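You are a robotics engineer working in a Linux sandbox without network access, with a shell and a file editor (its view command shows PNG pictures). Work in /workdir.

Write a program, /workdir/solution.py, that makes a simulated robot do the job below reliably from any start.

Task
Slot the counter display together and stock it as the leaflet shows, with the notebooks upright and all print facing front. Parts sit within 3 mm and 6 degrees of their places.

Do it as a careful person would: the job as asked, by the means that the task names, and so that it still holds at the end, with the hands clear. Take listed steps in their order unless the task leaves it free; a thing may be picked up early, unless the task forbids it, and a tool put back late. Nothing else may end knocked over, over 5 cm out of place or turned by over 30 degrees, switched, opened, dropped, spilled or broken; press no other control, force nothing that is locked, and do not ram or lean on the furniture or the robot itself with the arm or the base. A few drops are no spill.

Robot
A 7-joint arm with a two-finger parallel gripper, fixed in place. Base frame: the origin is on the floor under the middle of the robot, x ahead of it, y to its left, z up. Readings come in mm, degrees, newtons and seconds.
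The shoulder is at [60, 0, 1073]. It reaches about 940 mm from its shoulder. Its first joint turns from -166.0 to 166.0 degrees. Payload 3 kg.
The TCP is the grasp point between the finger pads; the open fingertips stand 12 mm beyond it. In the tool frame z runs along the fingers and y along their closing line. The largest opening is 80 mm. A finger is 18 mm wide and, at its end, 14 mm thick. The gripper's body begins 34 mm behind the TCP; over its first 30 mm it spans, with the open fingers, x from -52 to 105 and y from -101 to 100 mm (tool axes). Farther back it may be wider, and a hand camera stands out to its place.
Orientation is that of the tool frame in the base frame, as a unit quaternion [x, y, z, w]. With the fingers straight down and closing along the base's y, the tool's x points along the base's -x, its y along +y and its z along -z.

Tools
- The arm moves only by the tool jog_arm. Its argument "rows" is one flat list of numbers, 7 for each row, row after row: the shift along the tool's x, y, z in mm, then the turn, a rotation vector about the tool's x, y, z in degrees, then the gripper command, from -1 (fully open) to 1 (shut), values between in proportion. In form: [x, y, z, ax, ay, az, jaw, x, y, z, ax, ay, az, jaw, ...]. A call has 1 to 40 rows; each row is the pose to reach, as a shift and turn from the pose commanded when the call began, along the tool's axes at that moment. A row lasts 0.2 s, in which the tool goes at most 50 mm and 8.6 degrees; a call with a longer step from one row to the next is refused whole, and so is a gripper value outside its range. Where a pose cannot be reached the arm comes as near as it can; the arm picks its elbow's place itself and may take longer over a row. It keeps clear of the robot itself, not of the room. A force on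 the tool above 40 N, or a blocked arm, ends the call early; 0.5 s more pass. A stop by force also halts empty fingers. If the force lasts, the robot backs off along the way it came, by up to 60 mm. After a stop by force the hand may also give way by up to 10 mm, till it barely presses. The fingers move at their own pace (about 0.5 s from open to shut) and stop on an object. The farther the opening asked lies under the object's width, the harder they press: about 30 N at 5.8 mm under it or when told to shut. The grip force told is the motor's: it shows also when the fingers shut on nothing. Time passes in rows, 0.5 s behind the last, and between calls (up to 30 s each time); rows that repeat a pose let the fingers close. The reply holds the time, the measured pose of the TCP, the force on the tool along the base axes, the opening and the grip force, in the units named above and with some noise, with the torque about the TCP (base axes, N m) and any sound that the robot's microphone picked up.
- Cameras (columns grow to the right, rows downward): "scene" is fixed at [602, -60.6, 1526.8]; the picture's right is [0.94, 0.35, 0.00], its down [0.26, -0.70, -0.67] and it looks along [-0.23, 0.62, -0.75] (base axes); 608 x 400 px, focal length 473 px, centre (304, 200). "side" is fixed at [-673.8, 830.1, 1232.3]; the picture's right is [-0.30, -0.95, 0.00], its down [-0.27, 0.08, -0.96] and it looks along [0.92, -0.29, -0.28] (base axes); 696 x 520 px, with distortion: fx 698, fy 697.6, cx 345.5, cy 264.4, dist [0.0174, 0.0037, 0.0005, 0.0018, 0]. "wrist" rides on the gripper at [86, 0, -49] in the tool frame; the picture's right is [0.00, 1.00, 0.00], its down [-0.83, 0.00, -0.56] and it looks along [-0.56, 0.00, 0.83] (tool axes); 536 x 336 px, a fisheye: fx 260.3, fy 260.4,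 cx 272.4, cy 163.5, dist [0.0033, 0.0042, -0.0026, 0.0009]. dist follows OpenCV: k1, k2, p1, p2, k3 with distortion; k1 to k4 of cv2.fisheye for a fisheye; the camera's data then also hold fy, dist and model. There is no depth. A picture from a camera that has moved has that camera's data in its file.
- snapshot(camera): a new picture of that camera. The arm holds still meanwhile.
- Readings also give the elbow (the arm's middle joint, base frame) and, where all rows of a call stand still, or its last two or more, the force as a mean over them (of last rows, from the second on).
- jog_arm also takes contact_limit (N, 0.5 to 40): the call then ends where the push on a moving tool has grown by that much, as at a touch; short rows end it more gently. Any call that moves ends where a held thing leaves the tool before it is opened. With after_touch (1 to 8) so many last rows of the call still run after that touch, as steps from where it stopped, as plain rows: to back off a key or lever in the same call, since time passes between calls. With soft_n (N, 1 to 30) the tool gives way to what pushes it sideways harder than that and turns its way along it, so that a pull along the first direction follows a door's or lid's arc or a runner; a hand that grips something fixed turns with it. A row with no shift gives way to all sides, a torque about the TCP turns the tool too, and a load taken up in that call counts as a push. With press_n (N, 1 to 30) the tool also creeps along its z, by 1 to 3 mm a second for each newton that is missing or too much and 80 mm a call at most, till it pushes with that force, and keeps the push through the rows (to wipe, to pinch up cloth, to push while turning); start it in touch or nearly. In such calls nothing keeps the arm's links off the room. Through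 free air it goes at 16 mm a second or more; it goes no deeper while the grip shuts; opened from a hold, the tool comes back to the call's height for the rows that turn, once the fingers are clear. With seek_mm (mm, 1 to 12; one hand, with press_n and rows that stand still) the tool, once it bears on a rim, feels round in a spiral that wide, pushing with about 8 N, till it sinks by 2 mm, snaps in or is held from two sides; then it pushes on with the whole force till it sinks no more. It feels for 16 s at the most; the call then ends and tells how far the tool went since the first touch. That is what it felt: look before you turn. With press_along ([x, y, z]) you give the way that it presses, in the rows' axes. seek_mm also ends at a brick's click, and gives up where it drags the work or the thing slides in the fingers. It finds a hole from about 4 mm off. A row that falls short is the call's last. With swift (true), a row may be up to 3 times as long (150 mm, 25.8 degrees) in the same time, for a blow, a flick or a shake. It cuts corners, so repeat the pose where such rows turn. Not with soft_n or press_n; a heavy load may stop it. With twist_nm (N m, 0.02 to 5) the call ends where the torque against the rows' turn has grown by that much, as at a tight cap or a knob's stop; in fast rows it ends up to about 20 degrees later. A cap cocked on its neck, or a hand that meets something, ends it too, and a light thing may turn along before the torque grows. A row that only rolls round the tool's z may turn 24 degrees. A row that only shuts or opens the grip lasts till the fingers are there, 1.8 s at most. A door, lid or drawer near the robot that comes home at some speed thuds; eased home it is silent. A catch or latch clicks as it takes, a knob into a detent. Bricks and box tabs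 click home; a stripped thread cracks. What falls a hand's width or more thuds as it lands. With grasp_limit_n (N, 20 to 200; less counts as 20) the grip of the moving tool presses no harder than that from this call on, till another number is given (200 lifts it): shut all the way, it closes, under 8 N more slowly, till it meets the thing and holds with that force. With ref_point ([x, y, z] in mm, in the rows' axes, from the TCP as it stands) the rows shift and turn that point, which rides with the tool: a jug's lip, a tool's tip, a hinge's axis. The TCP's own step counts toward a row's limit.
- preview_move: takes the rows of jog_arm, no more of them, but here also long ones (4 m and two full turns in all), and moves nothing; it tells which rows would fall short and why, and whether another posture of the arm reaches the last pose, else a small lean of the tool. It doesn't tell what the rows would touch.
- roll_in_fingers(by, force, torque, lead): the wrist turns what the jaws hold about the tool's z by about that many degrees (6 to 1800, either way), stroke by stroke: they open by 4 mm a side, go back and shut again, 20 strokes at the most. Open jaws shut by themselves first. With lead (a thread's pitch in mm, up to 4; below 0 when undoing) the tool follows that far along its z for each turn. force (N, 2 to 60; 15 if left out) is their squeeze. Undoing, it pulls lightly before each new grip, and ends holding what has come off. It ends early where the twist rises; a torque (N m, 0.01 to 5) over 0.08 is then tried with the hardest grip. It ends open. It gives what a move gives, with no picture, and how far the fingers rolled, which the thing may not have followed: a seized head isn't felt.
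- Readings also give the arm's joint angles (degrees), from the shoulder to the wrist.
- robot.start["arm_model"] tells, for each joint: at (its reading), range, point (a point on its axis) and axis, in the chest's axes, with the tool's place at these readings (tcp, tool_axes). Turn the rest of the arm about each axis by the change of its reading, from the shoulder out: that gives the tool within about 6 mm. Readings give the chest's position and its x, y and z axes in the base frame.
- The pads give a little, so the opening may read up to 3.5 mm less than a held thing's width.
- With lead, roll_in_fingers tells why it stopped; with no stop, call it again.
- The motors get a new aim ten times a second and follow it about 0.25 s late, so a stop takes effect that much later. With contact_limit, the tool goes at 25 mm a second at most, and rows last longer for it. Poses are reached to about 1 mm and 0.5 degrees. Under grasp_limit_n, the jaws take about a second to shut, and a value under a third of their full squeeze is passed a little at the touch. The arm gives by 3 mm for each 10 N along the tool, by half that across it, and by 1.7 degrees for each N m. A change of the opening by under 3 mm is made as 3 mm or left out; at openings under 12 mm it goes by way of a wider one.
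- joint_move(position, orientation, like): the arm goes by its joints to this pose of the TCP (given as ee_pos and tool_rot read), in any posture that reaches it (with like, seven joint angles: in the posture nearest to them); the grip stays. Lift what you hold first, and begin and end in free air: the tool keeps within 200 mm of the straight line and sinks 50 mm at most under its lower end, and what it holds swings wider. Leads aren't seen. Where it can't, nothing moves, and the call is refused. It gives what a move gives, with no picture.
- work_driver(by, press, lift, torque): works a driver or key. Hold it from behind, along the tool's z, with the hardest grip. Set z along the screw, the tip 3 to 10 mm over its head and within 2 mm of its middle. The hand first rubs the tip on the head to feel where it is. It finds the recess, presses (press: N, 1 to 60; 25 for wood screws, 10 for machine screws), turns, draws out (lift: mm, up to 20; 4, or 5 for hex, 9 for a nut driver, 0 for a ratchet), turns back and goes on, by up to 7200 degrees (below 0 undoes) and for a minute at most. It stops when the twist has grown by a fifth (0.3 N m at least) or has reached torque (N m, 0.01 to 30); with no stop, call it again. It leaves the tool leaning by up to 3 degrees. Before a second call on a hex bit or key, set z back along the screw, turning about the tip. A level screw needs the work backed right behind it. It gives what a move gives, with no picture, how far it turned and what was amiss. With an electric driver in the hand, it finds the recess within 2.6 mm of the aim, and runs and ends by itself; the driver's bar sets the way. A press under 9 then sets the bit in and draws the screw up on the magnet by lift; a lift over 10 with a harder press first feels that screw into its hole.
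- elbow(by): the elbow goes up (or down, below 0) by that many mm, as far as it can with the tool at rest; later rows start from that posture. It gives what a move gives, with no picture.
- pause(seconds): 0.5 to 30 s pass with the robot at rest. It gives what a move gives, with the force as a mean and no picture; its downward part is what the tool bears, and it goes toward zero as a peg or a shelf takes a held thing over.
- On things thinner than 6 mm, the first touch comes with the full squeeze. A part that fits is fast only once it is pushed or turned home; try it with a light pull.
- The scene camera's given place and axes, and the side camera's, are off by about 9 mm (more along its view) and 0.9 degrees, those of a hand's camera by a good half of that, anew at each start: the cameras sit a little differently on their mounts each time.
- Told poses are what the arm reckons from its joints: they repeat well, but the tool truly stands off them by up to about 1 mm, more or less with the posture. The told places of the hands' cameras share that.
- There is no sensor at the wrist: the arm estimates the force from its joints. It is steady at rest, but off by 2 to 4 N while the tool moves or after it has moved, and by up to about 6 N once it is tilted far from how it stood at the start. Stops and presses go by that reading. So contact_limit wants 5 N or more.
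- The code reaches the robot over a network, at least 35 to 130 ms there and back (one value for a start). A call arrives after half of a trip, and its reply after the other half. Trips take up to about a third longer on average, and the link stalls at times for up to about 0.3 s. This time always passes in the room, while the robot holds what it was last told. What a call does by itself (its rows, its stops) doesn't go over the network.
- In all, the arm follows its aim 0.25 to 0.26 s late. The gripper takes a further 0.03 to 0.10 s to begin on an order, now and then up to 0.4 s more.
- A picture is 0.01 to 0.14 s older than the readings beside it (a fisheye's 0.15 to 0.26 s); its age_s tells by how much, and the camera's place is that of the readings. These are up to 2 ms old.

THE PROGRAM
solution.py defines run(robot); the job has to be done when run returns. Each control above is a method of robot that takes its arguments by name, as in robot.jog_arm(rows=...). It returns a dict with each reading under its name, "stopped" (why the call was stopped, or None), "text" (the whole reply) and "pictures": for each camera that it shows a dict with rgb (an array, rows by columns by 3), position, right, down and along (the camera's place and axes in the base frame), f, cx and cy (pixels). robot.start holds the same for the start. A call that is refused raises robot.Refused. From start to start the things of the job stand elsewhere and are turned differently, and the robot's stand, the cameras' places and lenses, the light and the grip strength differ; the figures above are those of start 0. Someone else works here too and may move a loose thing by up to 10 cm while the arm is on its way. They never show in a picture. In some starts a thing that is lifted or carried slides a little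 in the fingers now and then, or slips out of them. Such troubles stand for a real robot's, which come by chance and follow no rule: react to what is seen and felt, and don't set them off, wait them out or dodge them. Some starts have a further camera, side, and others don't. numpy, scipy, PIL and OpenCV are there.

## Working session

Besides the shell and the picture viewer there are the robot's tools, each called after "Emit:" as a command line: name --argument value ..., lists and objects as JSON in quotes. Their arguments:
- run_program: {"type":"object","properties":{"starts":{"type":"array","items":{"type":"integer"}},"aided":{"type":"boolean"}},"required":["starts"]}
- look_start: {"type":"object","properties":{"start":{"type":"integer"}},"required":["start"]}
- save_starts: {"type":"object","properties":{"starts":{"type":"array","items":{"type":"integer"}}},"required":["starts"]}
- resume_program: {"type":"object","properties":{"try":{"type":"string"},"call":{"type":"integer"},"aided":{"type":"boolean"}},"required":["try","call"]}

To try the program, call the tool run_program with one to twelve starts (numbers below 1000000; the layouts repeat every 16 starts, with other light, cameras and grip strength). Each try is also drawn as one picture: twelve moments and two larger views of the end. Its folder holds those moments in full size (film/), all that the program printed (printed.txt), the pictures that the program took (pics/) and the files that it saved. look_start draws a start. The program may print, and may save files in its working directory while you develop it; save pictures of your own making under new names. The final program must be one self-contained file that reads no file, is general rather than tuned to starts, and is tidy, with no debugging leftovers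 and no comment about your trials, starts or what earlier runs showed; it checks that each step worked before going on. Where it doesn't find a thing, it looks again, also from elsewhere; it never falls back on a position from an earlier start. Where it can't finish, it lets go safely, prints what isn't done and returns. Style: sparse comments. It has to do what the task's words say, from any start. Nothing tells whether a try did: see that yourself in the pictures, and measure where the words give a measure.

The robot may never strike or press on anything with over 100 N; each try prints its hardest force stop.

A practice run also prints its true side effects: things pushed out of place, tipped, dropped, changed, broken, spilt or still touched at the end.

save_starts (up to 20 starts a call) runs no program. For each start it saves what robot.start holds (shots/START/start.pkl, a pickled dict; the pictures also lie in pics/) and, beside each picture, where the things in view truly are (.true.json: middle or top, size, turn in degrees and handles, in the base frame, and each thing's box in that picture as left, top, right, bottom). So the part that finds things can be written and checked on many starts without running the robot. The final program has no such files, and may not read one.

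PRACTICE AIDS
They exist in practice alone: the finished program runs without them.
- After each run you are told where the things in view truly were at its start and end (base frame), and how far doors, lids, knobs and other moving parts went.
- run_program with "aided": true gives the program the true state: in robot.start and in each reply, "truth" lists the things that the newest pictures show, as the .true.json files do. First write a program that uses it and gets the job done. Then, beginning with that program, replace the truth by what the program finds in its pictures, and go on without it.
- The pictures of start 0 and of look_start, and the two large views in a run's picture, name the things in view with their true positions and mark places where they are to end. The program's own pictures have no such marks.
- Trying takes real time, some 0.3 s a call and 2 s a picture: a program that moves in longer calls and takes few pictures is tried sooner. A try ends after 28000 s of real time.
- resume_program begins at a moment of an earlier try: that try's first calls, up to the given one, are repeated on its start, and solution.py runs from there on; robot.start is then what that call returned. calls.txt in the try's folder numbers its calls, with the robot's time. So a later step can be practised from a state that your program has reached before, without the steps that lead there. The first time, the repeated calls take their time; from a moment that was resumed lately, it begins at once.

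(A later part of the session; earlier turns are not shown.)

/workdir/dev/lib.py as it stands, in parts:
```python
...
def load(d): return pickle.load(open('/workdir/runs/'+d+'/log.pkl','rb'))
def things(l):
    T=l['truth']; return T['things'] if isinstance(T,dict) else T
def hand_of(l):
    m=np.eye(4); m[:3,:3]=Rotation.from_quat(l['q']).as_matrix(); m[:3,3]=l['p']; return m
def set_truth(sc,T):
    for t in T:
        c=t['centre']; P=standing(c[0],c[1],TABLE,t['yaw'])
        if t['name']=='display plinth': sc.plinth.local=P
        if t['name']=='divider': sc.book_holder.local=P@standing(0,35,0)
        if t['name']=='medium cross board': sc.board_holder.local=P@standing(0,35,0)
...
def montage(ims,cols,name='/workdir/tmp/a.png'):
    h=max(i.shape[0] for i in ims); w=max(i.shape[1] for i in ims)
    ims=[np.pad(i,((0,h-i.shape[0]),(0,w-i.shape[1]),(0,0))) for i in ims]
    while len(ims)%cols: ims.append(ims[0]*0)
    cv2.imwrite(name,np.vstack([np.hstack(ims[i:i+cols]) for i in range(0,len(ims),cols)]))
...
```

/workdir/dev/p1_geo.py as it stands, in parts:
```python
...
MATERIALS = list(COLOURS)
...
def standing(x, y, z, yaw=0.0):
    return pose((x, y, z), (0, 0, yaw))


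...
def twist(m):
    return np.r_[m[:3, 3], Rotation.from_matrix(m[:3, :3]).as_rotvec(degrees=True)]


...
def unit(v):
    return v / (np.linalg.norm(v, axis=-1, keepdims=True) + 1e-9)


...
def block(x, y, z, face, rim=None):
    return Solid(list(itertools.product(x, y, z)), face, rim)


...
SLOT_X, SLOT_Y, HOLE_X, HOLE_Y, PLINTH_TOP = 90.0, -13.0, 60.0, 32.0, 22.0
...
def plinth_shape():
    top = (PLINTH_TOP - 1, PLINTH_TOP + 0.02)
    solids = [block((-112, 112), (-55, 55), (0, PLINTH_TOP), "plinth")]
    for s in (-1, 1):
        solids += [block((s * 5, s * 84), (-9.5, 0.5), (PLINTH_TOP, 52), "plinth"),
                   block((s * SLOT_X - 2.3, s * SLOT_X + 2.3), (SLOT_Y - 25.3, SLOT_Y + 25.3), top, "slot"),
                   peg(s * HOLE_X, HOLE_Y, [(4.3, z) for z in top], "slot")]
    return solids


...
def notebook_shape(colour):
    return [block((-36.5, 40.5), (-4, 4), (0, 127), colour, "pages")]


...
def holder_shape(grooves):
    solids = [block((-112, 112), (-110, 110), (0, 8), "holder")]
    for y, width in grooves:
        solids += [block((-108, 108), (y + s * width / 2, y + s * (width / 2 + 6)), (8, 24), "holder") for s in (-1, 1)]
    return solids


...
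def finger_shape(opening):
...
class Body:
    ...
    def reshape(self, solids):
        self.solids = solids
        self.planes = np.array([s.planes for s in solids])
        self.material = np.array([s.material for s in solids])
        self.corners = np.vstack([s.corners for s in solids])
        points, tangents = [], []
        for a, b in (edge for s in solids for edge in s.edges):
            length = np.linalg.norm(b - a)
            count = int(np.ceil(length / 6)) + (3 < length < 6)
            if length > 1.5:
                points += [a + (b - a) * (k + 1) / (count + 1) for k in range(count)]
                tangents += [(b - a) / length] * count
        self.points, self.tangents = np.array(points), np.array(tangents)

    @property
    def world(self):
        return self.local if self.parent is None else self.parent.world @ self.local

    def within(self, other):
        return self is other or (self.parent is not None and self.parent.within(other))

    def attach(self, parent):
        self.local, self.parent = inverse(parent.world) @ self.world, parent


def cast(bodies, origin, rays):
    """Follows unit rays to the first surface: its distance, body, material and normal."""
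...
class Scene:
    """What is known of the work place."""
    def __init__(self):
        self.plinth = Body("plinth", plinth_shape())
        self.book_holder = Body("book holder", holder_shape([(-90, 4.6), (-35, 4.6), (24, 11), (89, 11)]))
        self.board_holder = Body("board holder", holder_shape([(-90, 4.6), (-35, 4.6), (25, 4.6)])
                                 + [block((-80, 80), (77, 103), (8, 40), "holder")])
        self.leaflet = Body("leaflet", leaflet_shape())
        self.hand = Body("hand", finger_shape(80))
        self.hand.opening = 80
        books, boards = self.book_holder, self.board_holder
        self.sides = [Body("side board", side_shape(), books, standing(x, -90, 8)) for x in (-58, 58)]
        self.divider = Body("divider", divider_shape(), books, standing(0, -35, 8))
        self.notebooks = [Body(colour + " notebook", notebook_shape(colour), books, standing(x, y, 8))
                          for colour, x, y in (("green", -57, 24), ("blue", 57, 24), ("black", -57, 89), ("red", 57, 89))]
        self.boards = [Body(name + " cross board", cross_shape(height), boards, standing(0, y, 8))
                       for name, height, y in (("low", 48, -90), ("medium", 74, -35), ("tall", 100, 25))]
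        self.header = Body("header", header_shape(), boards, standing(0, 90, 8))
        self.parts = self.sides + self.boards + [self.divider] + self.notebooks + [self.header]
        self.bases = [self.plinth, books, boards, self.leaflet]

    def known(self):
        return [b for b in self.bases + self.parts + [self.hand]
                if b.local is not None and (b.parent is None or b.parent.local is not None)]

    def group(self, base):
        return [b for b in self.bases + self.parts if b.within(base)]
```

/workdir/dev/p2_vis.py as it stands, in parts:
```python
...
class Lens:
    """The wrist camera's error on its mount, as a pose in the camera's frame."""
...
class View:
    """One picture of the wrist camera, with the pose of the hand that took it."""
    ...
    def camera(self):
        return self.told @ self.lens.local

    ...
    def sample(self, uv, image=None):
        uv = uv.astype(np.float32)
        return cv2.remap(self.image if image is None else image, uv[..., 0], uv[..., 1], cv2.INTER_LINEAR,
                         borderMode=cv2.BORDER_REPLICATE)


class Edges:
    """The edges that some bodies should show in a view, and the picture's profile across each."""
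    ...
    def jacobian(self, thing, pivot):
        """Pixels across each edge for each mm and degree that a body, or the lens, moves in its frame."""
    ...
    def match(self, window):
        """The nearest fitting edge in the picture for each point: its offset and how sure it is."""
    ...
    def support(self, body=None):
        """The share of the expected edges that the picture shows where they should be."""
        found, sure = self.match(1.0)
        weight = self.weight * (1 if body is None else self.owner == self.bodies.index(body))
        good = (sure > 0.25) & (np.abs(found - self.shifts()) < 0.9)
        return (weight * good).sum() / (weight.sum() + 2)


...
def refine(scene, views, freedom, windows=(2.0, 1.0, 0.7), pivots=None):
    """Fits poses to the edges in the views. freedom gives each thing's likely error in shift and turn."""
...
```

View /workdir/tmp/a.png

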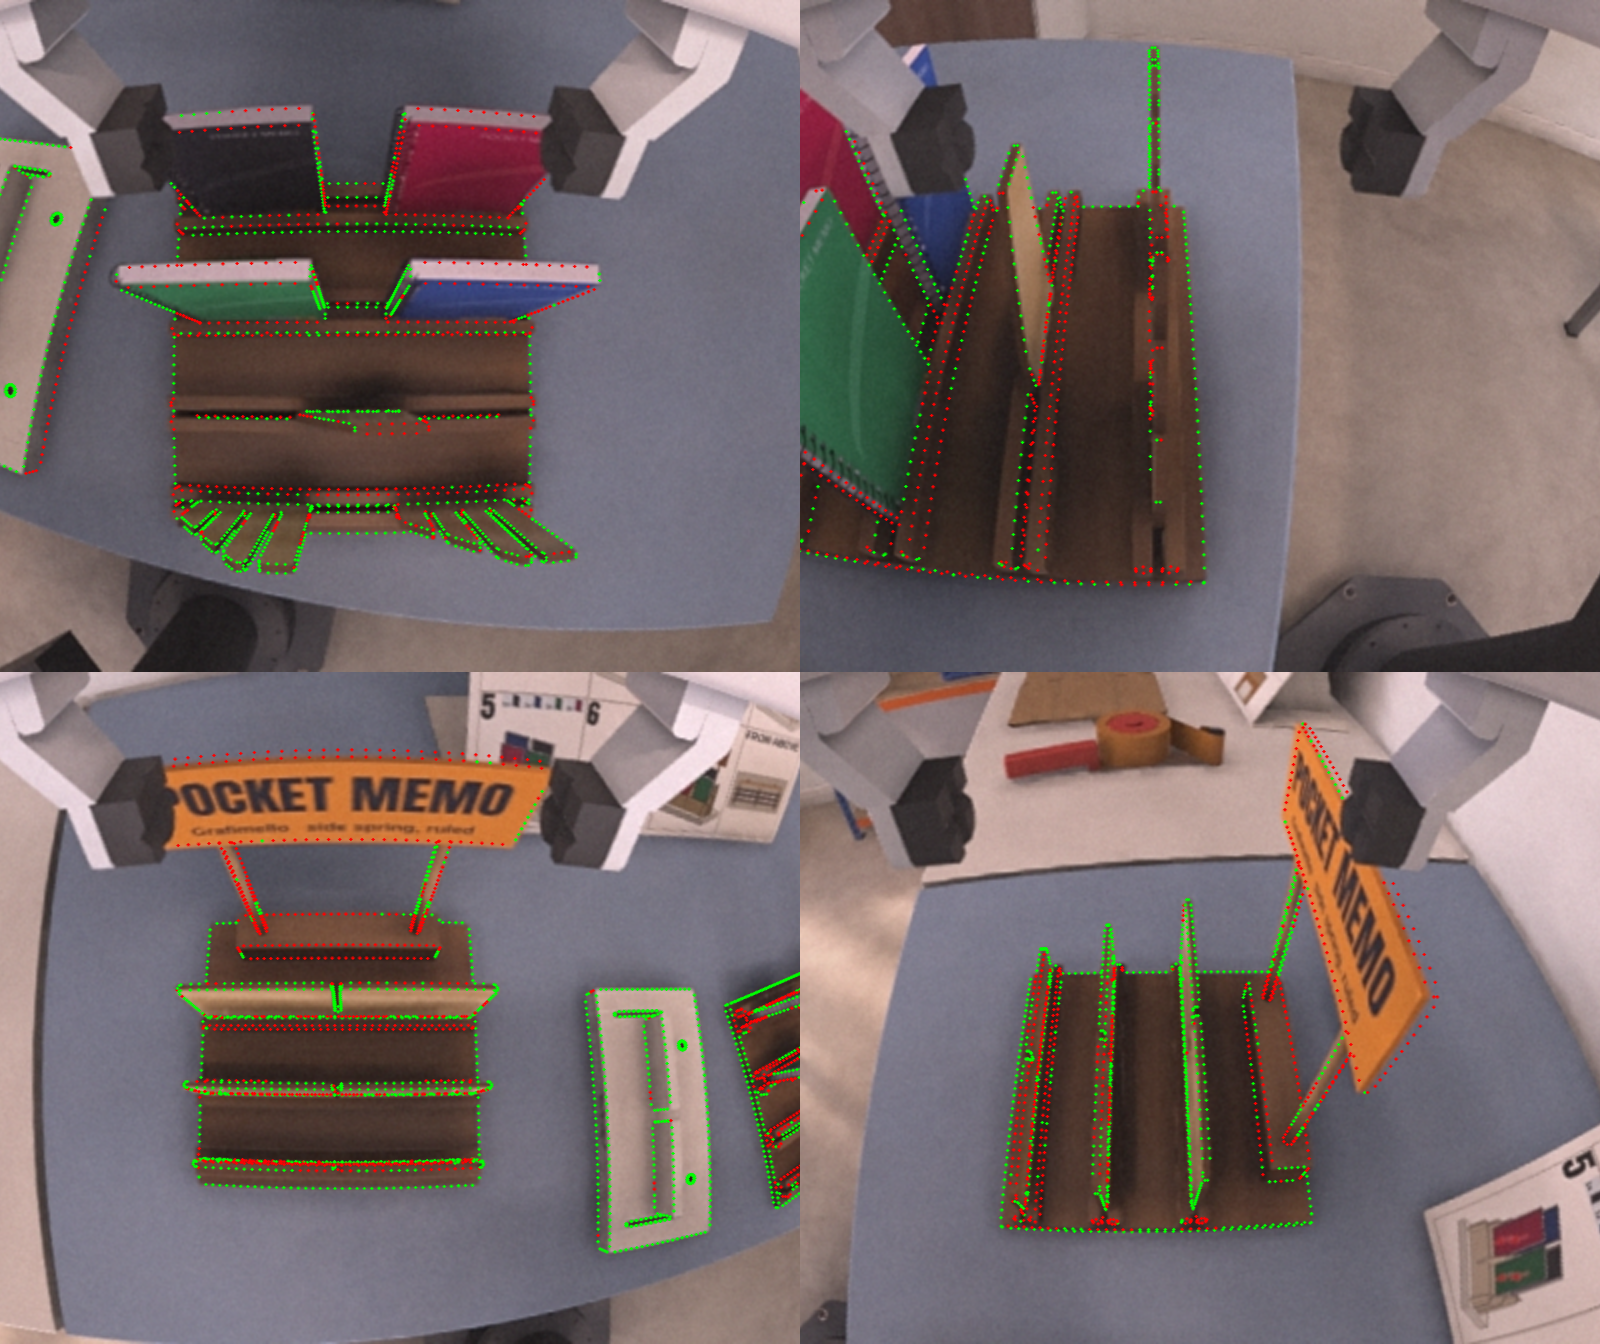

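```bash
cd /workdir/dev && cat > t2.py <<'EOF'
from lib import *
L=load('004_start14'); sc=Scene(); lens=Lens()
lens.local,B=pickle.load(open('s14.pkl','rb'))
for b,m in zip(sc.bases,B): b.local=m
V=[View(l['pic'],lens,hand_of(l),80) for l in L if l['cam']=='wrist']
def per_edge(body,views,win=1.5,minn=12):
    sets=[Edges(sc,v,[body],2*win+1) for v in views]
    loc=np.vstack([e.local for e in sets]); J=np.vstack([e.jacobian(body,(0,0,0))[:,:3] for e in sets])
    M=[e.match(win) for e in sets]; f=np.concatenate([m[0] for m in M]); s=np.concatenate([m[1] for m in M])
    for so in body.solids:
        for a,b in so.edges:
            t=unit(b-a); d=loc-a; u=d@t; on=(np.linalg.norm(d-u[:,None]*t,axis=1)<.01)&(u>0)&(u<np.linalg.norm(b-a))&(s>0)
            if on.sum()<minn: continue
            x=np.zeros(3)
            for _ in range(8):
                w=s[on]/(1+((f[on]-J[on]@x)/.5)**2); H=J[on].T@(J[on]*w[:,None])+np.eye(3)*.3; x=np.linalg.solve(H,J[on].T@(w*f[on]))
            print('   ',a,b,on.sum(),'off',x,'sd',np.sqrt(np.diag(np.linalg.inv(H)))*.4)
if __name__=='__main__':
    for holder,vs in((sc.book_holder,V[13:21]),(sc.board_holder,V[21:28])):
        fr={holder:[2,2,0,0,0,1]}; nom={}
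        for p in sc.group(holder)[1:]: fr[p]=[1,1,.3,2,.5,.3] if 'board' not in p.name else [.3,.1,0,1,0,0]; nom[p]=p.local.copy()
        s,c=refine(sc,vs,fr,(4,3,2,1,.7)); print(twist(holder.local),[round(float(e.support()),2) for e in s])
        for p in nom: print(p.name,twist(p.local))
        per_edge(holder,vs,minn=25)
    print('notebook'); per_edge(sc.notebooks[0],V[13:21]); per_edge(sc.notebooks[1],V[13:21])
    print('header'); per_edge(sc.header,V[21:28])
    print('plinth'); per_edge(sc.plinth,V[5:13],minn=6)
    pickle.dump([p.local for p in sc.bases+sc.parts],open('s14b.pkl','wb'))
EOF
python t2.py
```

```text
[501.73 274.17 740.    -0.     0.   -34.02] [0.75, 0.69, 0.62, 0.79, 0.67, 0.74, 0.66, 0.71]
side board [-57.99 -89.97   8.    -0.15  -0.     0.  ]
side board [ 58.05 -89.97   8.    -0.16   0.    -0.  ]
divider [  0.07 -35.3    7.97  -0.22  -0.03  -0.03]
green notebook [-55.9   24.23   8.55  -0.36   0.04   0.13]
blue notebook [57.18 24.86  8.26 -0.25  0.23  0.36]
black notebook [-57.24  88.52   7.95  -0.88   0.3    0.29]
red notebook [57.86 90.44  7.89 -0.04  0.15  0.19]
    [-112. -110.    0.] [-112.  110.    0.] 74 off [0.14 0.   0.23] sd [0.11 0.73 0.72]
    [-112. -110.    0.] [ 112. -110.    0.] 151 off [-0.    0.41 -0.4 ] sd [0.73 0.11 0.22]
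    [-112. -110.    8.] [-112.  110.    8.] 158 off [ 0.43 -0.    1.05] sd [0.06 0.73 0.23]
    [-112. -110.    8.] [ 112. -110.    8.] 190 off [-0.   -0.02 -1.14] sd [0.73 0.05 0.09]
    [ 112. -110.    8.] [112. 110.   8.] 100 off [-0.    0.   -0.55] sd [0.15 0.73 0.24]
    [-108.   -92.3   24. ] [108.  -92.3  24. ] 171 off [-0.   -0.04 -0.09] sd [0.73 0.06 0.09]
    [-108.   -98.3    8. ] [108.  -98.3   8. ] 48 off [ 0.   -2.31 -0.11] sd [0.73 0.23 0.4 ]
    [-108.   -98.3   24. ] [108.  -98.3  24. ] 87 off [-0.   -2.18 -0.07] sd [0.73 0.1  0.23]
    [-108.   -87.7   24. ] [108.  -87.7  24. ] 151 off [-0.    0.2  -0.06] sd [0.73 0.05 0.09]
    [-108.   -81.7    8. ] [108.  -81.7   8. ] 102 off [-0.    2.1  -0.09] sd [0.73 0.15 0.44]
    [-108.   -81.7   24. ] [108.  -81.7  24. ] 97 off [-0.    1.74 -0.76] sd [0.73 0.15 0.41]
    [-108.   -37.3    8. ] [108.  -37.3   8. ] 48 off [0.   1.03 1.12] sd [0.73 0.18 0.65]
    [-108.   -37.3   24. ] [108.  -37.3  24. ] 198 off [-0.   -0.37 -0.  ] sd [0.73 0.04 0.09]
    [-108.   -43.3    8. ] [108.  -43.3   8. ] 99 off [-0.   -2.1   0.43] sd [0.73 0.12 0.18]
    [-108.   -43.3   24. ] [108.  -43.3  24. ] 111 off [-0.   -2.22 -0.3 ] sd [0.73 0.08 0.14]
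    [-108.   -32.7   24. ] [108.  -32.7  24. ] 133 off [-0.    0.18 -0.21] sd [0.73 0.05 0.11]
    [-108.   -26.7    8. ] [108.  -26.7   8. ] 48 off [-0.    2.39 -0.33] sd [0.73 0.16 0.66]
    [-108.   -26.7   24. ] [108.  -26.7  24. ] 68 off [-0.    1.52 -1.7 ] sd [0.73 0.09 0.39]
    [-108.    18.5   24. ] [108.   18.5  24. ] 133 off [-0.    1.79 -0.16] sd [0.73 0.1  0.16]
    [-108.    12.5    8. ] [108.   12.5   8. ] 135 off [-0.   -1.3   0.89] sd [0.73 0.1  0.15]
    [-108.    12.5   24. ] [108.   12.5  24. ] 149 off [-0.   -0.72 -0.67] sd [0.73 0.1  0.14]
    [-108.    29.5   24. ] [108.   29.5  24. ] 32 off [-0.    0.17  0.65] sd [0.73 0.17 0.29]
    [-108.    83.5   24. ] [108.   83.5  24. ] 84 off [-0.    1.3   0.03] sd [0.73 0.15 0.26]
    [-108.    77.5    8. ] [108.   77.5   8. ] 125 off [ 0.   -0.33 -0.39] sd [0.73 0.11 0.3 ]
    [-108.    77.5   24. ] [108.   77.5  24. ] 128 off [-0.   -0.57 -0.75] sd [0.73 0.1  0.26]
    [-108.    94.5   24. ] [108.   94.5  24. ] 36 off [-0.    0.59  0.37] sd [0.73 0.18 0.3 ]
[191.5  698.05 740.     0.     0.   -49.89] [0.68, 0.73, 0.74, 0.76, 0.75, 0.7, 0.64]
low cross board [  0.01 -89.9    8.    -0.55   0.    -0.  ]
medium cross board [  0.02 -34.99   8.    -0.37   0.    -0.  ]
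tall cross board [ 0.05 24.79  8.   -0.48 -0.    0.  ]
header [ 0.17 91.71  7.95  1.05 -0.13 -0.3 ]
    [-112. -110.    0.] [ 112. -110.    0.] 147 off [0.   0.39 0.37] sd [0.73 0.11 0.19]
    [-112. -110.    8.] [-112.  110.    8.] 77 off [-0.47  0.   -1.74] sd [0.19 0.73 0.36]
    [-112. -110.    8.] [ 112. -110.    8.] 170 off [ 0.    0.43 -1.51] sd [0.73 0.06 0.1 ]
    [ 112. -110.    0.] [112. 110.   0.] 37 off [ 0.31  0.   -0.06] sd [0.17 0.73 0.72]
    [ 112. -110.    8.] [112. 110.   8.] 73 off [-0.73 -0.    0.38] sd [0.09 0.73 0.22]
    [-108.   -92.3   24. ] [108.  -92.3  24. ] 137 off [ 0.    0.39 -0.75] sd [0.73 0.08 0.11]
    [-108.   -98.3    8. ] [108.  -98.3   8. ] 86 off [0.   0.1  1.42] sd [0.73 0.17 0.26]
    [-108.   -98.3   24. ] [108.  -98.3  24. ] 49 off [ 0.   -2.55 -0.3 ] sd [0.73 0.18 0.32]
    [-108.   -87.7   24. ] [108.  -87.7  24. ] 73 off [ 0.    0.34 -0.52] sd [0.73 0.09 0.25]
    [-108.   -81.7    8. ] [108.  -81.7   8. ] 36 off [-0.    1.99 -0.43] sd [0.73 0.22 0.71]
    [-108.   -37.3   24. ] [108.  -37.3  24. ] 174 off [-0.   -0.15 -0.18] sd [0.73 0.09 0.09]
    [-108.   -43.3    8. ] [108.  -43.3   8. ] 71 off [ 0.   -1.25 -0.7 ] sd [0.73 0.35 0.64]
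    [-108.   -43.3   24. ] [108.  -43.3  24. ] 106 off [ 0.   -0.93 -1.71] sd [0.73 0.12 0.21]
    [-108.   -32.7   24. ] [108.  -32.7  24. ] 38 off [0.   1.11 0.3 ] sd [0.73 0.11 0.26]
    [-108.   -26.7   24. ] [108.  -26.7  24. ] 35 off [ 0.   -1.28 -0.14] sd [0.73 0.12 0.73]
    [-108.    22.7   24. ] [108.   22.7  24. ] 110 off [0.   0.13 0.04] sd [0.73 0.09 0.22]
    [-108.    16.7    8. ] [108.   16.7   8. ] 38 off [ 0.   -2.52 -0.05] sd [0.73 0.17 0.67]
    [-108.    16.7   24. ] [108.   16.7  24. ] 71 off [ 0.   -1.43 -0.75] sd [0.73 0.14 0.28]
    [-80.  77.   8.] [80. 77.  8.] 55 off [-0.   -1.65  0.  ] sd [0.73 0.2  0.51]
    [-80.  77.  40.] [80. 77. 40.] 84 off [-0.   -1.39 -0.59] sd [0.73 0.15 0.29]
    [-80. 103.  40.] [ 80. 103.  40.] 60 off [0.   2.12 0.  ] sd [0.73 0.24 0.37]
notebook
    [-36.5  -4.    0. ] [-36.5  -4.  127. ] 135 off [ 0.45  0.73 -0.  ] sd [0.05 0.06 0.73]
    [-36.5  -4.    0. ] [40.5 -4.   0. ] 16 off [0.   0.67 0.1 ] sd [0.73 0.17 0.73]
    [-36.5  -4.  127. ] [-36.5   4.  127. ] 12 off [ 0.08  0.   -0.04] sd [0.11 0.73 0.23]
    [-36.5  -4.  127. ] [ 40.5  -4.  127. ] 87 off [ 0.    0.28 -0.01] sd [0.73 0.05 0.08]
    [-36.5   4.    0. ] [-36.5   4.  127. ] 47 off [ 0.42 -0.03 -0.  ] sd [0.07 0.06 0.73]
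    [-36.5   4.  127. ] [ 40.5   4.  127. ] 89 off [-0.   -0.17  0.28] sd [0.73 0.05 0.07]
    [40.5 -4.   0. ] [ 40.5  -4.  127. ] 102 off [-0.14 -0.1  -0.  ] sd [0.06 0.09 0.73]
    [ 40.5  -4.  127. ] [ 40.5   4.  127. ] 16 off [-0.45  0.    0.19] sd [0.12 0.73 0.18]
    [40.5  4.   0. ] [ 40.5   4.  127. ] 69 off [-0.45  0.17 -0.  ] sd [0.08 0.41 0.73]
    [-36.5  -4.    0. ] [-36.5  -4.  127. ] 94 off [ 0.71  0.7  -0.  ] sd [0.07 0.08 0.73]
    [-36.5  -4.    0. ] [40.5 -4.   0. ] 23 off [0.   1.05 0.31] sd [0.73 0.2  0.72]
    [-36.5  -4.  127. ] [-36.5   4.  127. ] 14 off [-0.21 -0.   -0.05] sd [0.16 0.73 0.25]
    [-36.5  -4.  127. ] [ 40.5  -4.  127. ] 74 off [-0.    0.22 -0.24] sd [0.73 0.06 0.09]
    [-36.5   4.    0. ] [-36.5   4.  127. ] 96 off [-0.17 -0.9  -0.  ] sd [0.07 0.1  0.73]
    [-36.5   4.  127. ] [ 40.5   4.  127. ] 75 off [ 0.   -0.62  0.64] sd [0.73 0.07 0.08]
    [40.5 -4.   0. ] [ 40.5  -4.  127. ] 108 off [-0.3  -0.07 -0.  ] sd [0.09 0.09 0.73]
header
    [-95.    -7.75 178.  ] [-95.    -7.75 244.  ] 33 off [ 0.44 -0.24  0.  ] sd [0.15 0.19 0.73]
    [-95.    -7.75 178.  ] [ 95.    -7.75 178.  ] 124 off [ 0.    0.31 -0.03] sd [0.73 0.13 0.13]
    [-95.    -7.75 244.  ] [ 95.    -7.75 244.  ] 59 off [-0.    0.6   0.82] sd [0.73 0.59 0.19]
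    [-95.    -3.75 244.  ] [ 95.    -3.75 244.  ] 115 off [ 0.   -0.16 -0.12] sd [0.73 0.12 0.09]
    [ 95.    -7.75 178.  ] [ 95.    -7.75 244.  ] 30 off [0.11 0.55 0.  ] sd [0.28 0.5  0.73]
    [-56.4    1.49   4.  ] [-56.4    1.49 214.  ] 85 off [-0.09  0.45  0.  ] sd [0.09 0.2  0.73]
    [-58.51   3.6    4.  ] [-58.51   3.6  214.  ] 17 off [-0.27 -0.71 -0.  ] sd [0.68 0.29 0.73]
    [-63.6   -1.49   4.  ] [-63.6   -1.49 214.  ] 74 off [-0.14 -0.46  0.  ] sd [0.15 0.53 0.73]
    [-61.49  -3.6    4.  ] [-61.49  -3.6  214.  ] 24 off [0.12 0.22 0.  ] sd [0.6  0.28 0.73]
    [-58.51  -3.6    4.  ] [-58.51  -3.6  214.  ] 18 off [-0.19 -0.54  0.  ] sd [0.69 0.3  0.73]
    [-56.4   -1.49   4.  ] [-56.4   -1.49 214.  ] 60 off [ 0.57  0.42 -0.  ] sd [0.13 0.5  0.73]
    [63.6   1.49  4.  ] [ 63.6    1.49 214.  ] 19 off [-0.01 -0.01 -0.  ] sd [0.59 0.46 0.73]
    [61.49  3.6   4.  ] [ 61.49   3.6  214.  ] 19 off [-0.26 -0.33 -0.  ] sd [0.59 0.46 0.73]
    [56.4   1.49  4.  ] [ 56.4    1.49 214.  ] 84 off [0.13 0.12 0.  ] sd [0.17 0.56 0.73]
    [56.4  -1.49  4.  ] [ 56.4   -1.49 214.  ] 72 off [-0.36  1.08  0.  ] sd [0.17 0.61 0.73]
    [58.51 -3.6   4.  ] [ 58.51  -3.6  214.  ] 23 off [0.02 0.03 0.  ] sd [0.62 0.46 0.73]
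    [61.49 -3.6   4.  ] [ 61.49  -3.6  214.  ] 12 off [0.76 0.44 0.  ] sd [0.28 0.36 0.73]
    [63.6  -1.49  4.  ] [ 63.6   -1.49 214.  ] 67 off [0.45 0.13 0.  ] sd [0.21 0.59 0.73]
plinth
    [-112.  -55.    0.] [112. -55.   0.] 38 off [-0.    0.6   0.17] sd [0.73 0.21 0.7 ]
    [-112.  -55.   22.] [-112.   55.   22.] 133 off [ 0.84 -0.    1.22] sd [0.22 0.73 0.31]
    [-112.  -55.   22.] [112. -55.  22.] 272 off [ 0.    0.07 -0.02] sd [0.73 0.03 0.06]
    [-112.   55.    0.] [112.  55.   0.] 38 off [-0.   -0.41  0.18] sd [0.73 0.3  0.67]
    [-112.   55.   22.] [112.  55.  22.] 271 off [-0.    0.1  -0.52] sd [0.73 0.02 0.05]
    [112. -55.   0.] [112. -55.  22.] 6 off [ 0.57  0.42 -0.  ] sd [0.28 0.49 0.73]
    [112. -55.   0.] [112.  55.   0.] 19 off [ 0.1   0.   -0.02] sd [0.14 0.73 0.72]
    [112. -55.  22.] [112.  55.  22.] 128 off [ 0.29 -0.   -0.54] sd [0.04 0.73 0.08]
    [-5.  -9.5 22. ] [-5.  -9.5 52. ] 10 off [-1.02  0.21 -0.  ] sd [0.12 0.24 0.73]
    [-5.  -9.5 22. ] [-5.   0.5 22. ] 7 off [ 0.02 -0.   -0.05] sd [0.2  0.73 0.73]
    [-5.  -9.5 22. ] [-84.   -9.5  22. ] 12 off [-0.   -0.82 -0.51] sd [0.73 0.39 0.63]
    [-5.  -9.5 52. ] [-5.   0.5 52. ] 8 off [-0.13 -0.   -0.53] sd [0.12 0.73 0.23]
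    [-5.  -9.5 52. ] [-84.   -9.5  52. ] 17 off [ 0.   -0.13 -0.25] sd [0.73 0.14 0.21]
    [-5.   0.5 22. ] [-84.    0.5  22. ] 28 off [-0.    0.68  0.75] sd [0.73 0.11 0.16]
    [-5.   0.5 52. ] [-84.    0.5  52. ] 30 off [ 0.   -0.13 -0.5 ] sd [0.73 0.06 0.11]
    [-84.    0.5  22. ] [-84.    0.5  52. ] 9 off [-0.12  0.29  0.  ] sd [0.25 0.23 0.73]
    [-92.3 -38.3  21. ] [-92.3  12.3  21. ] 40 off [-0.33  0.    0.25] sd [0.31 0.73 0.58]
    [-92.3 -38.3  21. ] [-87.7 -38.3  21. ] 12 off [ 0.   -0.07  0.8 ] sd [0.73 0.1  0.33]
    [-92.3  -38.3   22.02] [-92.3   12.3   22.02] 44 off [ 0.28 -0.    0.43] sd [0.28 0.73 0.52]
    [-92.3  -38.3   22.02] [-87.7  -38.3   22.02] 12 off [ 0.   -0.04 -0.04] sd [0.73 0.1  0.32]
    [-92.3  12.3  21. ] [-87.7  12.3  21. ] 10 off [0.   0.02 0.02] sd [0.73 0.11 0.69]
    [-92.3   12.3   22.02] [-87.7   12.3   22.02] 12 off [ 0.   -0.01 -0.5 ] sd [0.73 0.09 0.27]
    [-87.7 -38.3  21. ] [-87.7  12.3  21. ] 39 off [-0.24  0.    0.66] sd [0.29 0.73 0.58]
    [-87.7  -38.3   22.02] [-87.7   12.3   22.02] 42 off [0.26 0.   0.67] sd [0.27 0.73 0.53]
    [-55.85  33.11  21.  ] [-56.96  35.04  21.  ] 6 off [-0.12 -0.07  0.11] sd [0.38 0.64 0.58]
    [-55.85  33.11  21.  ] [-55.85  30.89  21.  ] 7 off [-0.14 -0.    0.39] sd [0.23 0.73 0.65]
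    [-56.96  35.04  21.  ] [-58.89  36.15  21.  ] 6 off [0.   0.   0.39] sd [0.64 0.38 0.51]
    [-58.89  36.15  21.  ] [-61.11  36.15  21.  ] 7 off [-0.    0.09  0.49] sd [0.73 0.12 0.29]
    [-61.11  36.15  21.  ] [-63.04  35.04  21.  ] 7 off [-0.11  0.19  0.3 ] sd [0.64 0.39 0.32]
    [-63.04  35.04  21.  ] [-64.15  33.11  21.  ] 7 off [-0.45  0.26 -0.11] sd [0.41 0.64 0.5 ]
    [-64.15  33.11  21.  ] [-64.15  30.89  21.  ] 7 off [-0.28  0.    0.29] sd [0.25 0.73 0.64]
    [-64.15  30.89  21.  ] [-63.04  28.96  21.  ] 6 off [-0.13 -0.08  0.23] sd [0.39 0.64 0.64]
    [-63.04  28.96  21.  ] [-61.11  27.85  21.  ] 6 off [0.01 0.01 0.38] sd [0.64 0.38 0.57]
    [-61.11  27.85  21.  ] [-58.89  27.85  21.  ] 6 off [-0.    0.08  0.34] sd [0.73 0.17 0.5 ]
    [-58.89  27.85  21.  ] [-56.96  28.96  21.  ] 7 off [-0.11  0.19  0.11] sd [0.64 0.38 0.34]
    [-56.96  28.96  21.  ] [-55.85  30.89  21.  ] 7 off [-0.3   0.17  0.07] sd [0.41 0.64 0.54]
    [-55.85  33.11  22.02] [-56.96  35.04  22.02] 8 off [-0.05 -0.03 -0.16] sd [0.38 0.64 0.36]
    [-55.85  33.11  22.02] [-55.85  30.89  22.02] 8 off [-0.03 -0.   -0.3 ] sd [0.19 0.73 0.47]
    [-56.96  35.04  22.02] [-58.89  36.15  22.02] 8 off [-0.   -0.01 -0.15] sd [0.63 0.38 0.28]
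    [-58.89  36.15  22.02] [-61.11  36.15  22.02] 8 off [-0.    0.06 -0.38] sd [0.73 0.13 0.31]
    [-61.11  36.15  22.02] [-63.04  35.04  22.02] 8 off [-0.11  0.19 -0.7 ] sd [0.64 0.39 0.3 ]
    [-63.04  35.04  22.02] [-64.15  33.11  22.02] 8 off [-0.34  0.19 -0.83] sd [0.41 0.64 0.41]
    [-64.15  33.11  22.02] [-64.15  30.89  22.02] 8 off [-0.16  0.   -0.39] sd [0.23 0.73 0.52]
    [-64.15  30.89  22.02] [-63.04  28.96  22.02] 8 off [0.02 0.01 0.07] sd [0.39 0.64 0.39]
    [-63.04  28.96  22.02] [-61.11  27.85  22.02] 8 off [ 0.01  0.03 -0.2 ] sd [0.64 0.38 0.3 ]
    [-61.11  27.85  22.02] [-58.89  27.85  22.02] 8 off [-0.    0.01 -0.31] sd [0.73 0.11 0.28]
    [-58.89  27.85  22.02] [-56.96  28.96  22.02] 8 off [-0.05  0.09 -0.6 ] sd [0.64 0.38 0.31]
    [-56.96  28.96  22.02] [-55.85  30.89  22.02] 8 off [-0.15  0.09 -0.54] sd [0.4  0.64 0.41]
    [ 5.  -9.5 22. ] [ 5.  -9.5 52. ] 6 off [-0.54  0.13 -0.  ] sd [0.13 0.7  0.73]
    [ 5.  -9.5 22. ] [ 5.   0.5 22. ] 6 off [-0.64  0.    0.05] sd [0.17 0.73 0.73]
    [ 5.  -9.5 22. ] [84.  -9.5 22. ] 14 off [-0.    0.27  0.16] sd [0.73 0.39 0.62]
    [ 5.  -9.5 52. ] [84.  -9.5 52. ] 17 off [ 0.   -0.07  0.05] sd [0.73 0.13 0.2 ]
    [ 5.   0.5 22. ] [ 5.   0.5 52. ] 9 off [-0.61 -0.19  0.  ] sd [0.1  0.69 0.73]
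    [ 5.   0.5 22. ] [84.   0.5 22. ] 27 off [-0.   -0.27 -1.49] sd [0.73 0.09 0.18]
    [ 5.   0.5 52. ] [84.   0.5 52. ] 30 off [-0.   -0.29 -0.49] sd [0.73 0.07 0.1 ]
    [84.  -9.5 22. ] [84.  -9.5 52. ] 6 off [-0.57  0.22 -0.  ] sd [0.49 0.53 0.73]
    [84.   0.5 22. ] [84.   0.5 52. ] 13 off [-0.31 -0.14 -0.  ] sd [0.22 0.18 0.73]
    [ 87.7 -38.3  21. ] [87.7 12.3 21. ] 41 off [0.17 0.   0.66] sd [0.05 0.73 0.11]
    [ 87.7 -38.3  21. ] [ 92.3 -38.3  21. ] 12 off [0.   0.04 1.2 ] sd [0.73 0.1  0.34]
    [ 87.7  -38.3   22.02] [87.7  12.3  22.02] 44 off [ 0.18 -0.   -0.29] sd [0.05 0.73 0.11]
    [ 87.7  -38.3   22.02] [ 92.3  -38.3   22.02] 12 off [0.   0.06 0.35] sd [0.73 0.1  0.33]
    [87.7 12.3 21. ] [92.3 12.3 21. ] 10 off [0.   0.02 0.4 ] sd [0.73 0.12 0.69]
    [87.7  12.3  22.02] [92.3  12.3  22.02] 12 off [ 0.   -0.01 -0.25] sd [0.73 0.09 0.27]
    [ 92.3 -38.3  21. ] [92.3 12.3 21. ] 42 off [0.21 0.   0.52] sd [0.05 0.73 0.11]
    [ 92.3  -38.3   22.02] [92.3  12.3  22.02] 46 off [ 0.21 -0.   -0.43] sd [0.05 0.73 0.1 ]
    [64.15 33.11 21.  ] [63.04 35.04 21.  ] 7 off [0.09 0.05 0.37] sd [0.38 0.64 0.3 ]
    [64.15 33.11 21.  ] [64.15 30.89 21.  ] 6 off [ 0.27 -0.    0.2 ] sd [0.26 0.73 0.63]
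    [63.04 35.04 21.  ] [61.11 36.15 21.  ] 7 off [0.06 0.11 0.32] sd [0.64 0.38 0.31]
    [61.11 36.15 21.  ] [58.89 36.15 21.  ] 7 off [-0.    0.14  0.47] sd [0.73 0.13 0.28]
    [55.85 33.11 21.  ] [55.85 30.89 21.  ] 6 off [ 0.25 -0.    0.13] sd [0.24 0.73 0.65]
    [55.85 30.89 21.  ] [56.96 28.96 21.  ] 7 off [0.11 0.06 0.49] sd [0.38 0.64 0.3 ]
    [56.96 28.96 21.  ] [58.89 27.85 21.  ] 7 off [0.04 0.07 0.58] sd [0.64 0.38 0.31]
    [58.89 27.85 21.  ] [61.11 27.85 21.  ] 6 off [-0.    0.13  0.21] sd [0.73 0.18 0.49]
    [61.11 27.85 21.  ] [63.04 28.96 21.  ] 6 off [-0.07  0.12  0.28] sd [0.64 0.39 0.41]
    [64.15 33.11 22.02] [63.04 35.04 22.02] 7 off [ 0.08  0.04 -0.47] sd [0.38 0.64 0.3 ]
    [64.15 33.11 22.02] [64.15 30.89 22.02] 7 off [ 0.19  0.   -0.48] sd [0.13 0.73 0.27]
    [63.04 35.04 22.02] [61.11 36.15 22.02] 7 off [ 0.06  0.1  -0.51] sd [0.64 0.38 0.31]
    [61.11 36.15 22.02] [58.89 36.15 22.02] 7 off [-0.    0.12 -0.42] sd [0.73 0.13 0.28]
    [58.89 36.15 22.02] [56.96 35.04 22.02] 7 off [ 0.02 -0.04 -0.27] sd [0.64 0.38 0.25]
    [56.96 35.04 22.02] [55.85 33.11 22.02] 7 off [ 0.07 -0.04 -0.4 ] sd [0.38 0.64 0.26]
    [55.85 33.11 22.02] [55.85 30.89 22.02] 7 off [ 0.01  0.   -0.15] sd [0.12 0.73 0.27]
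    [55.85 30.89 22.02] [56.96 28.96 22.02] 7 off [ 0.09  0.05 -0.33] sd [0.38 0.64 0.3 ]
    [56.96 28.96 22.02] [58.89 27.85 22.02] 7 off [ 0.03  0.05 -0.23] sd [0.64 0.38 0.3 ]
    [58.89 27.85 22.02] [61.11 27.85 22.02] 7 off [-0.   -0.02 -0.35] sd [0.73 0.12 0.28]
    [61.11 27.85 22.02] [63.04 28.96 22.02] 7 off [-0.04  0.06 -0.37] sd [0.64 0.38 0.26]
    [63.04 28.96 22.02] [64.15 30.89 22.02] 7 off [ 0.06 -0.04 -0.41] sd [0.38 0.64 0.27]
```

```bash
cd /workdir/dev && python - <<'EOF'
s=open('p1_geo.py').read()
s=s.replace("top = (PLINTH_TOP - 1, PLINTH_TOP + 0.02)","top = (PLINTH_TOP, PLINTH_TOP + 0.02)")
s=s.replace("block((-36.5, 40.5), (-4, 4), (0, 127)","block((-36, 40.3), (-4, 4), (0, 127)")
s=s.replace("(width / 2 + 6)","(width / 2 + 8)")
s=s.replace("[(-90, 4.6), (-35, 4.6), (24, 11), (89, 11)]","[(-90, 4.8), (-35, 4.8), (25, 9.6), (90, 9.6)]")
s=s.replace("[(-90, 4.6), (-35, 4.6), (25, 4.6)]","[(-90, 4.8), (-35, 4.8), (25, 4.8)]")
s=s.replace("(77, 103), (8, 40)","(75.5, 105), (8, 40)")
s=s.replace('(("green", -57, 24), ("blue", 57, 24), ("black", -57, 89), ("red", 57, 89))','(("green", -57, 25), ("blue", 57, 25), ("black", -57, 90), ("red", 57, 90))')
s=s.replace("standing(0, 90, 8))","standing(0, 90.5, 8))")
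s=s.replace('''        self.points, self.tangents = np.array(points), np.array(tangents)
''','''        self.points, self.tangents = np.array(points), np.array(tangents)
        self.skin = self.surface()

    def surface(self, spacing=7.0):
        points = []
        for solid in self.solids:
            for a, b, c in solid.corners[ConvexHull(solid.corners).simplices]:
                n, m = (int(np.linalg.norm(d - a) / spacing * 2) + 1 for d in (b, c))
                u, v = np.meshgrid(np.linspace(0, 1, n + 1), np.linspace(0, 1, m + 1))
                points.append((a + u[..., None] * (b - a) + v[..., None] * (c - a))[u + v < 1.001])
        points = np.vstack(points)
        return points[np.unique(np.floor(points / spacing), axis=0, return_index=True)[1]]
''')
open('p1_geo.py','w').write(s)
EOF
cat >> lib.py <<'EOF'
def unproject(v,uv):
    q=(uv-v.centre)/v.focal; r=np.linalg.norm(q,axis=1)+1e-9; a=r.copy()
    for _ in range(4): a=r/np.polyval(list(v.dist[::-1])+[1],a**2)
    return np.c_[q/r[:,None]*np.sin(a)[:,None],np.cos(a)]@v.camera[:3,:3].T
RUNS=[d for d in sorted(os.listdir('/workdir/runs')) if d[:3] in('006','007') and os.path.exists('/workdir/runs/'+d+'/log.pkl')]
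EOF
cat > t3.py <<'EOF'
from lib import *
out={}; ims=[]
for d in RUNS:
    L=load(d); sc=Scene(); lens=Lens()
    for l in L[:3]: set_truth(sc,things(l))
    V=[View(l['pic'],lens,hand_of(l),l['opening'] or (80 if i<3 else 24)) for i,l in enumerate(L[:5])]
    fr={b:[1,1,0,0,0,.6] for b in sc.bases[:3]}; fr[lens]=[4,4,4,.7,.7,.7]; fr[sc.header]=[.3,.3,0,1,.5,0]
    s,c=refine(sc,V,fr,(4,3,2,1,.7))
    col={}
    for v in V[:3]:
        sc.hand.reshape(finger_shape(80)); sc.hand.opening=80; sc.hand.local=v.hand
        uv=np.stack(np.meshgrid(np.arange(60,476,2.),np.arange(10,326,2.)),-1).reshape(-1,2)
        rays=unproject(v,uv); dep,own,mat,nor=cast(sc.known(),v.camera[:3,3],rays); X=v.camera[:3,3]+rays*dep[:,None]
        rgb=v.sample(uv[None])[0]; near=np.linalg.norm(X[:,:2]-sc.plinth.world[:2,3],axis=1)<150
        tb=np.median(rgb[(mat==0)&near],0)
        col.setdefault('T',[]).append(tb)
        for k,m in enumerate(MATERIALS):
            sel=(mat==k)&((k>0)|near)
            if sel.sum()>15: col.setdefault(m,[]).append(np.log((rgb[sel]+8)/(tb+8)))
    out[d]=(lens.local,[b.local for b in sc.bases],col)
    print(d,twist(lens.local),[round(float(e.support()),2) for e in s],np.array(col['T']).mean(0),np.array(col['T']).mean(1))
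    ims.append(V[2].image.astype(np.uint8)[::-1,::-1,::-1][::,60:476])
pickle.dump(out,open('fits.pkl','wb'))
A=np.array([[1,1,1],[1,0,-1],[-1,2,-1]])/np.array([[3],[1],[2]])
for m in MATERIALS:
    R=[np.vstack(o[2][m]) for o in out.values() if m in o[2]]
    if not R: continue
    med=np.array([np.median(r,0) for r in R]); allv=np.vstack(R)@A.T
    print(m,np.round(np.exp(np.median(med,0))*(np.array([110,122,146])+8)-8),'LAB',np.median(allv,0),'mad',1.48*np.median(np.abs(allv-np.median(allv,0)),0),'between',(med@A.T).std(0))
montage(ims[:12],4)
EOF
python t3.py
```

```text
Traceback (most recent call last):
  File "/workdir/dev/t3.py", line 14, in <module>
    rgb=v.sample(uv[None])[0]; near=np.linalg.norm(X[:,:2]-sc.plinth.world[:2,3],axis=1)<150
        ~~~~~~~~^^^^^^^^^^
  File "p2_vis.py", line 43, in sample
    return cv2.remap(self.image if image is None else image, uv[..., 0], uv[..., 1], cv2.INTER_LINEAR,
           ~~~~~~~~~^^^^^^^^^^^^^^^^^^^^^^^^^^^^^^^^^^^^^^^^^^^^^^^^^^^^^^^^^^^^^^^^^^^^^^^^^^^^^^^^^^
cv2.error: OpenCV(4.12.0) /io/opencv/modules/imgproc/src/imgwarp.cpp:1713: error: (-215:Assertion failed) dst.cols < SHRT_MAX && dst.rows < SHRT_MAX && src.cols < SHRT_MAX && src.rows < SHRT_MAX in function 'remap'
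```

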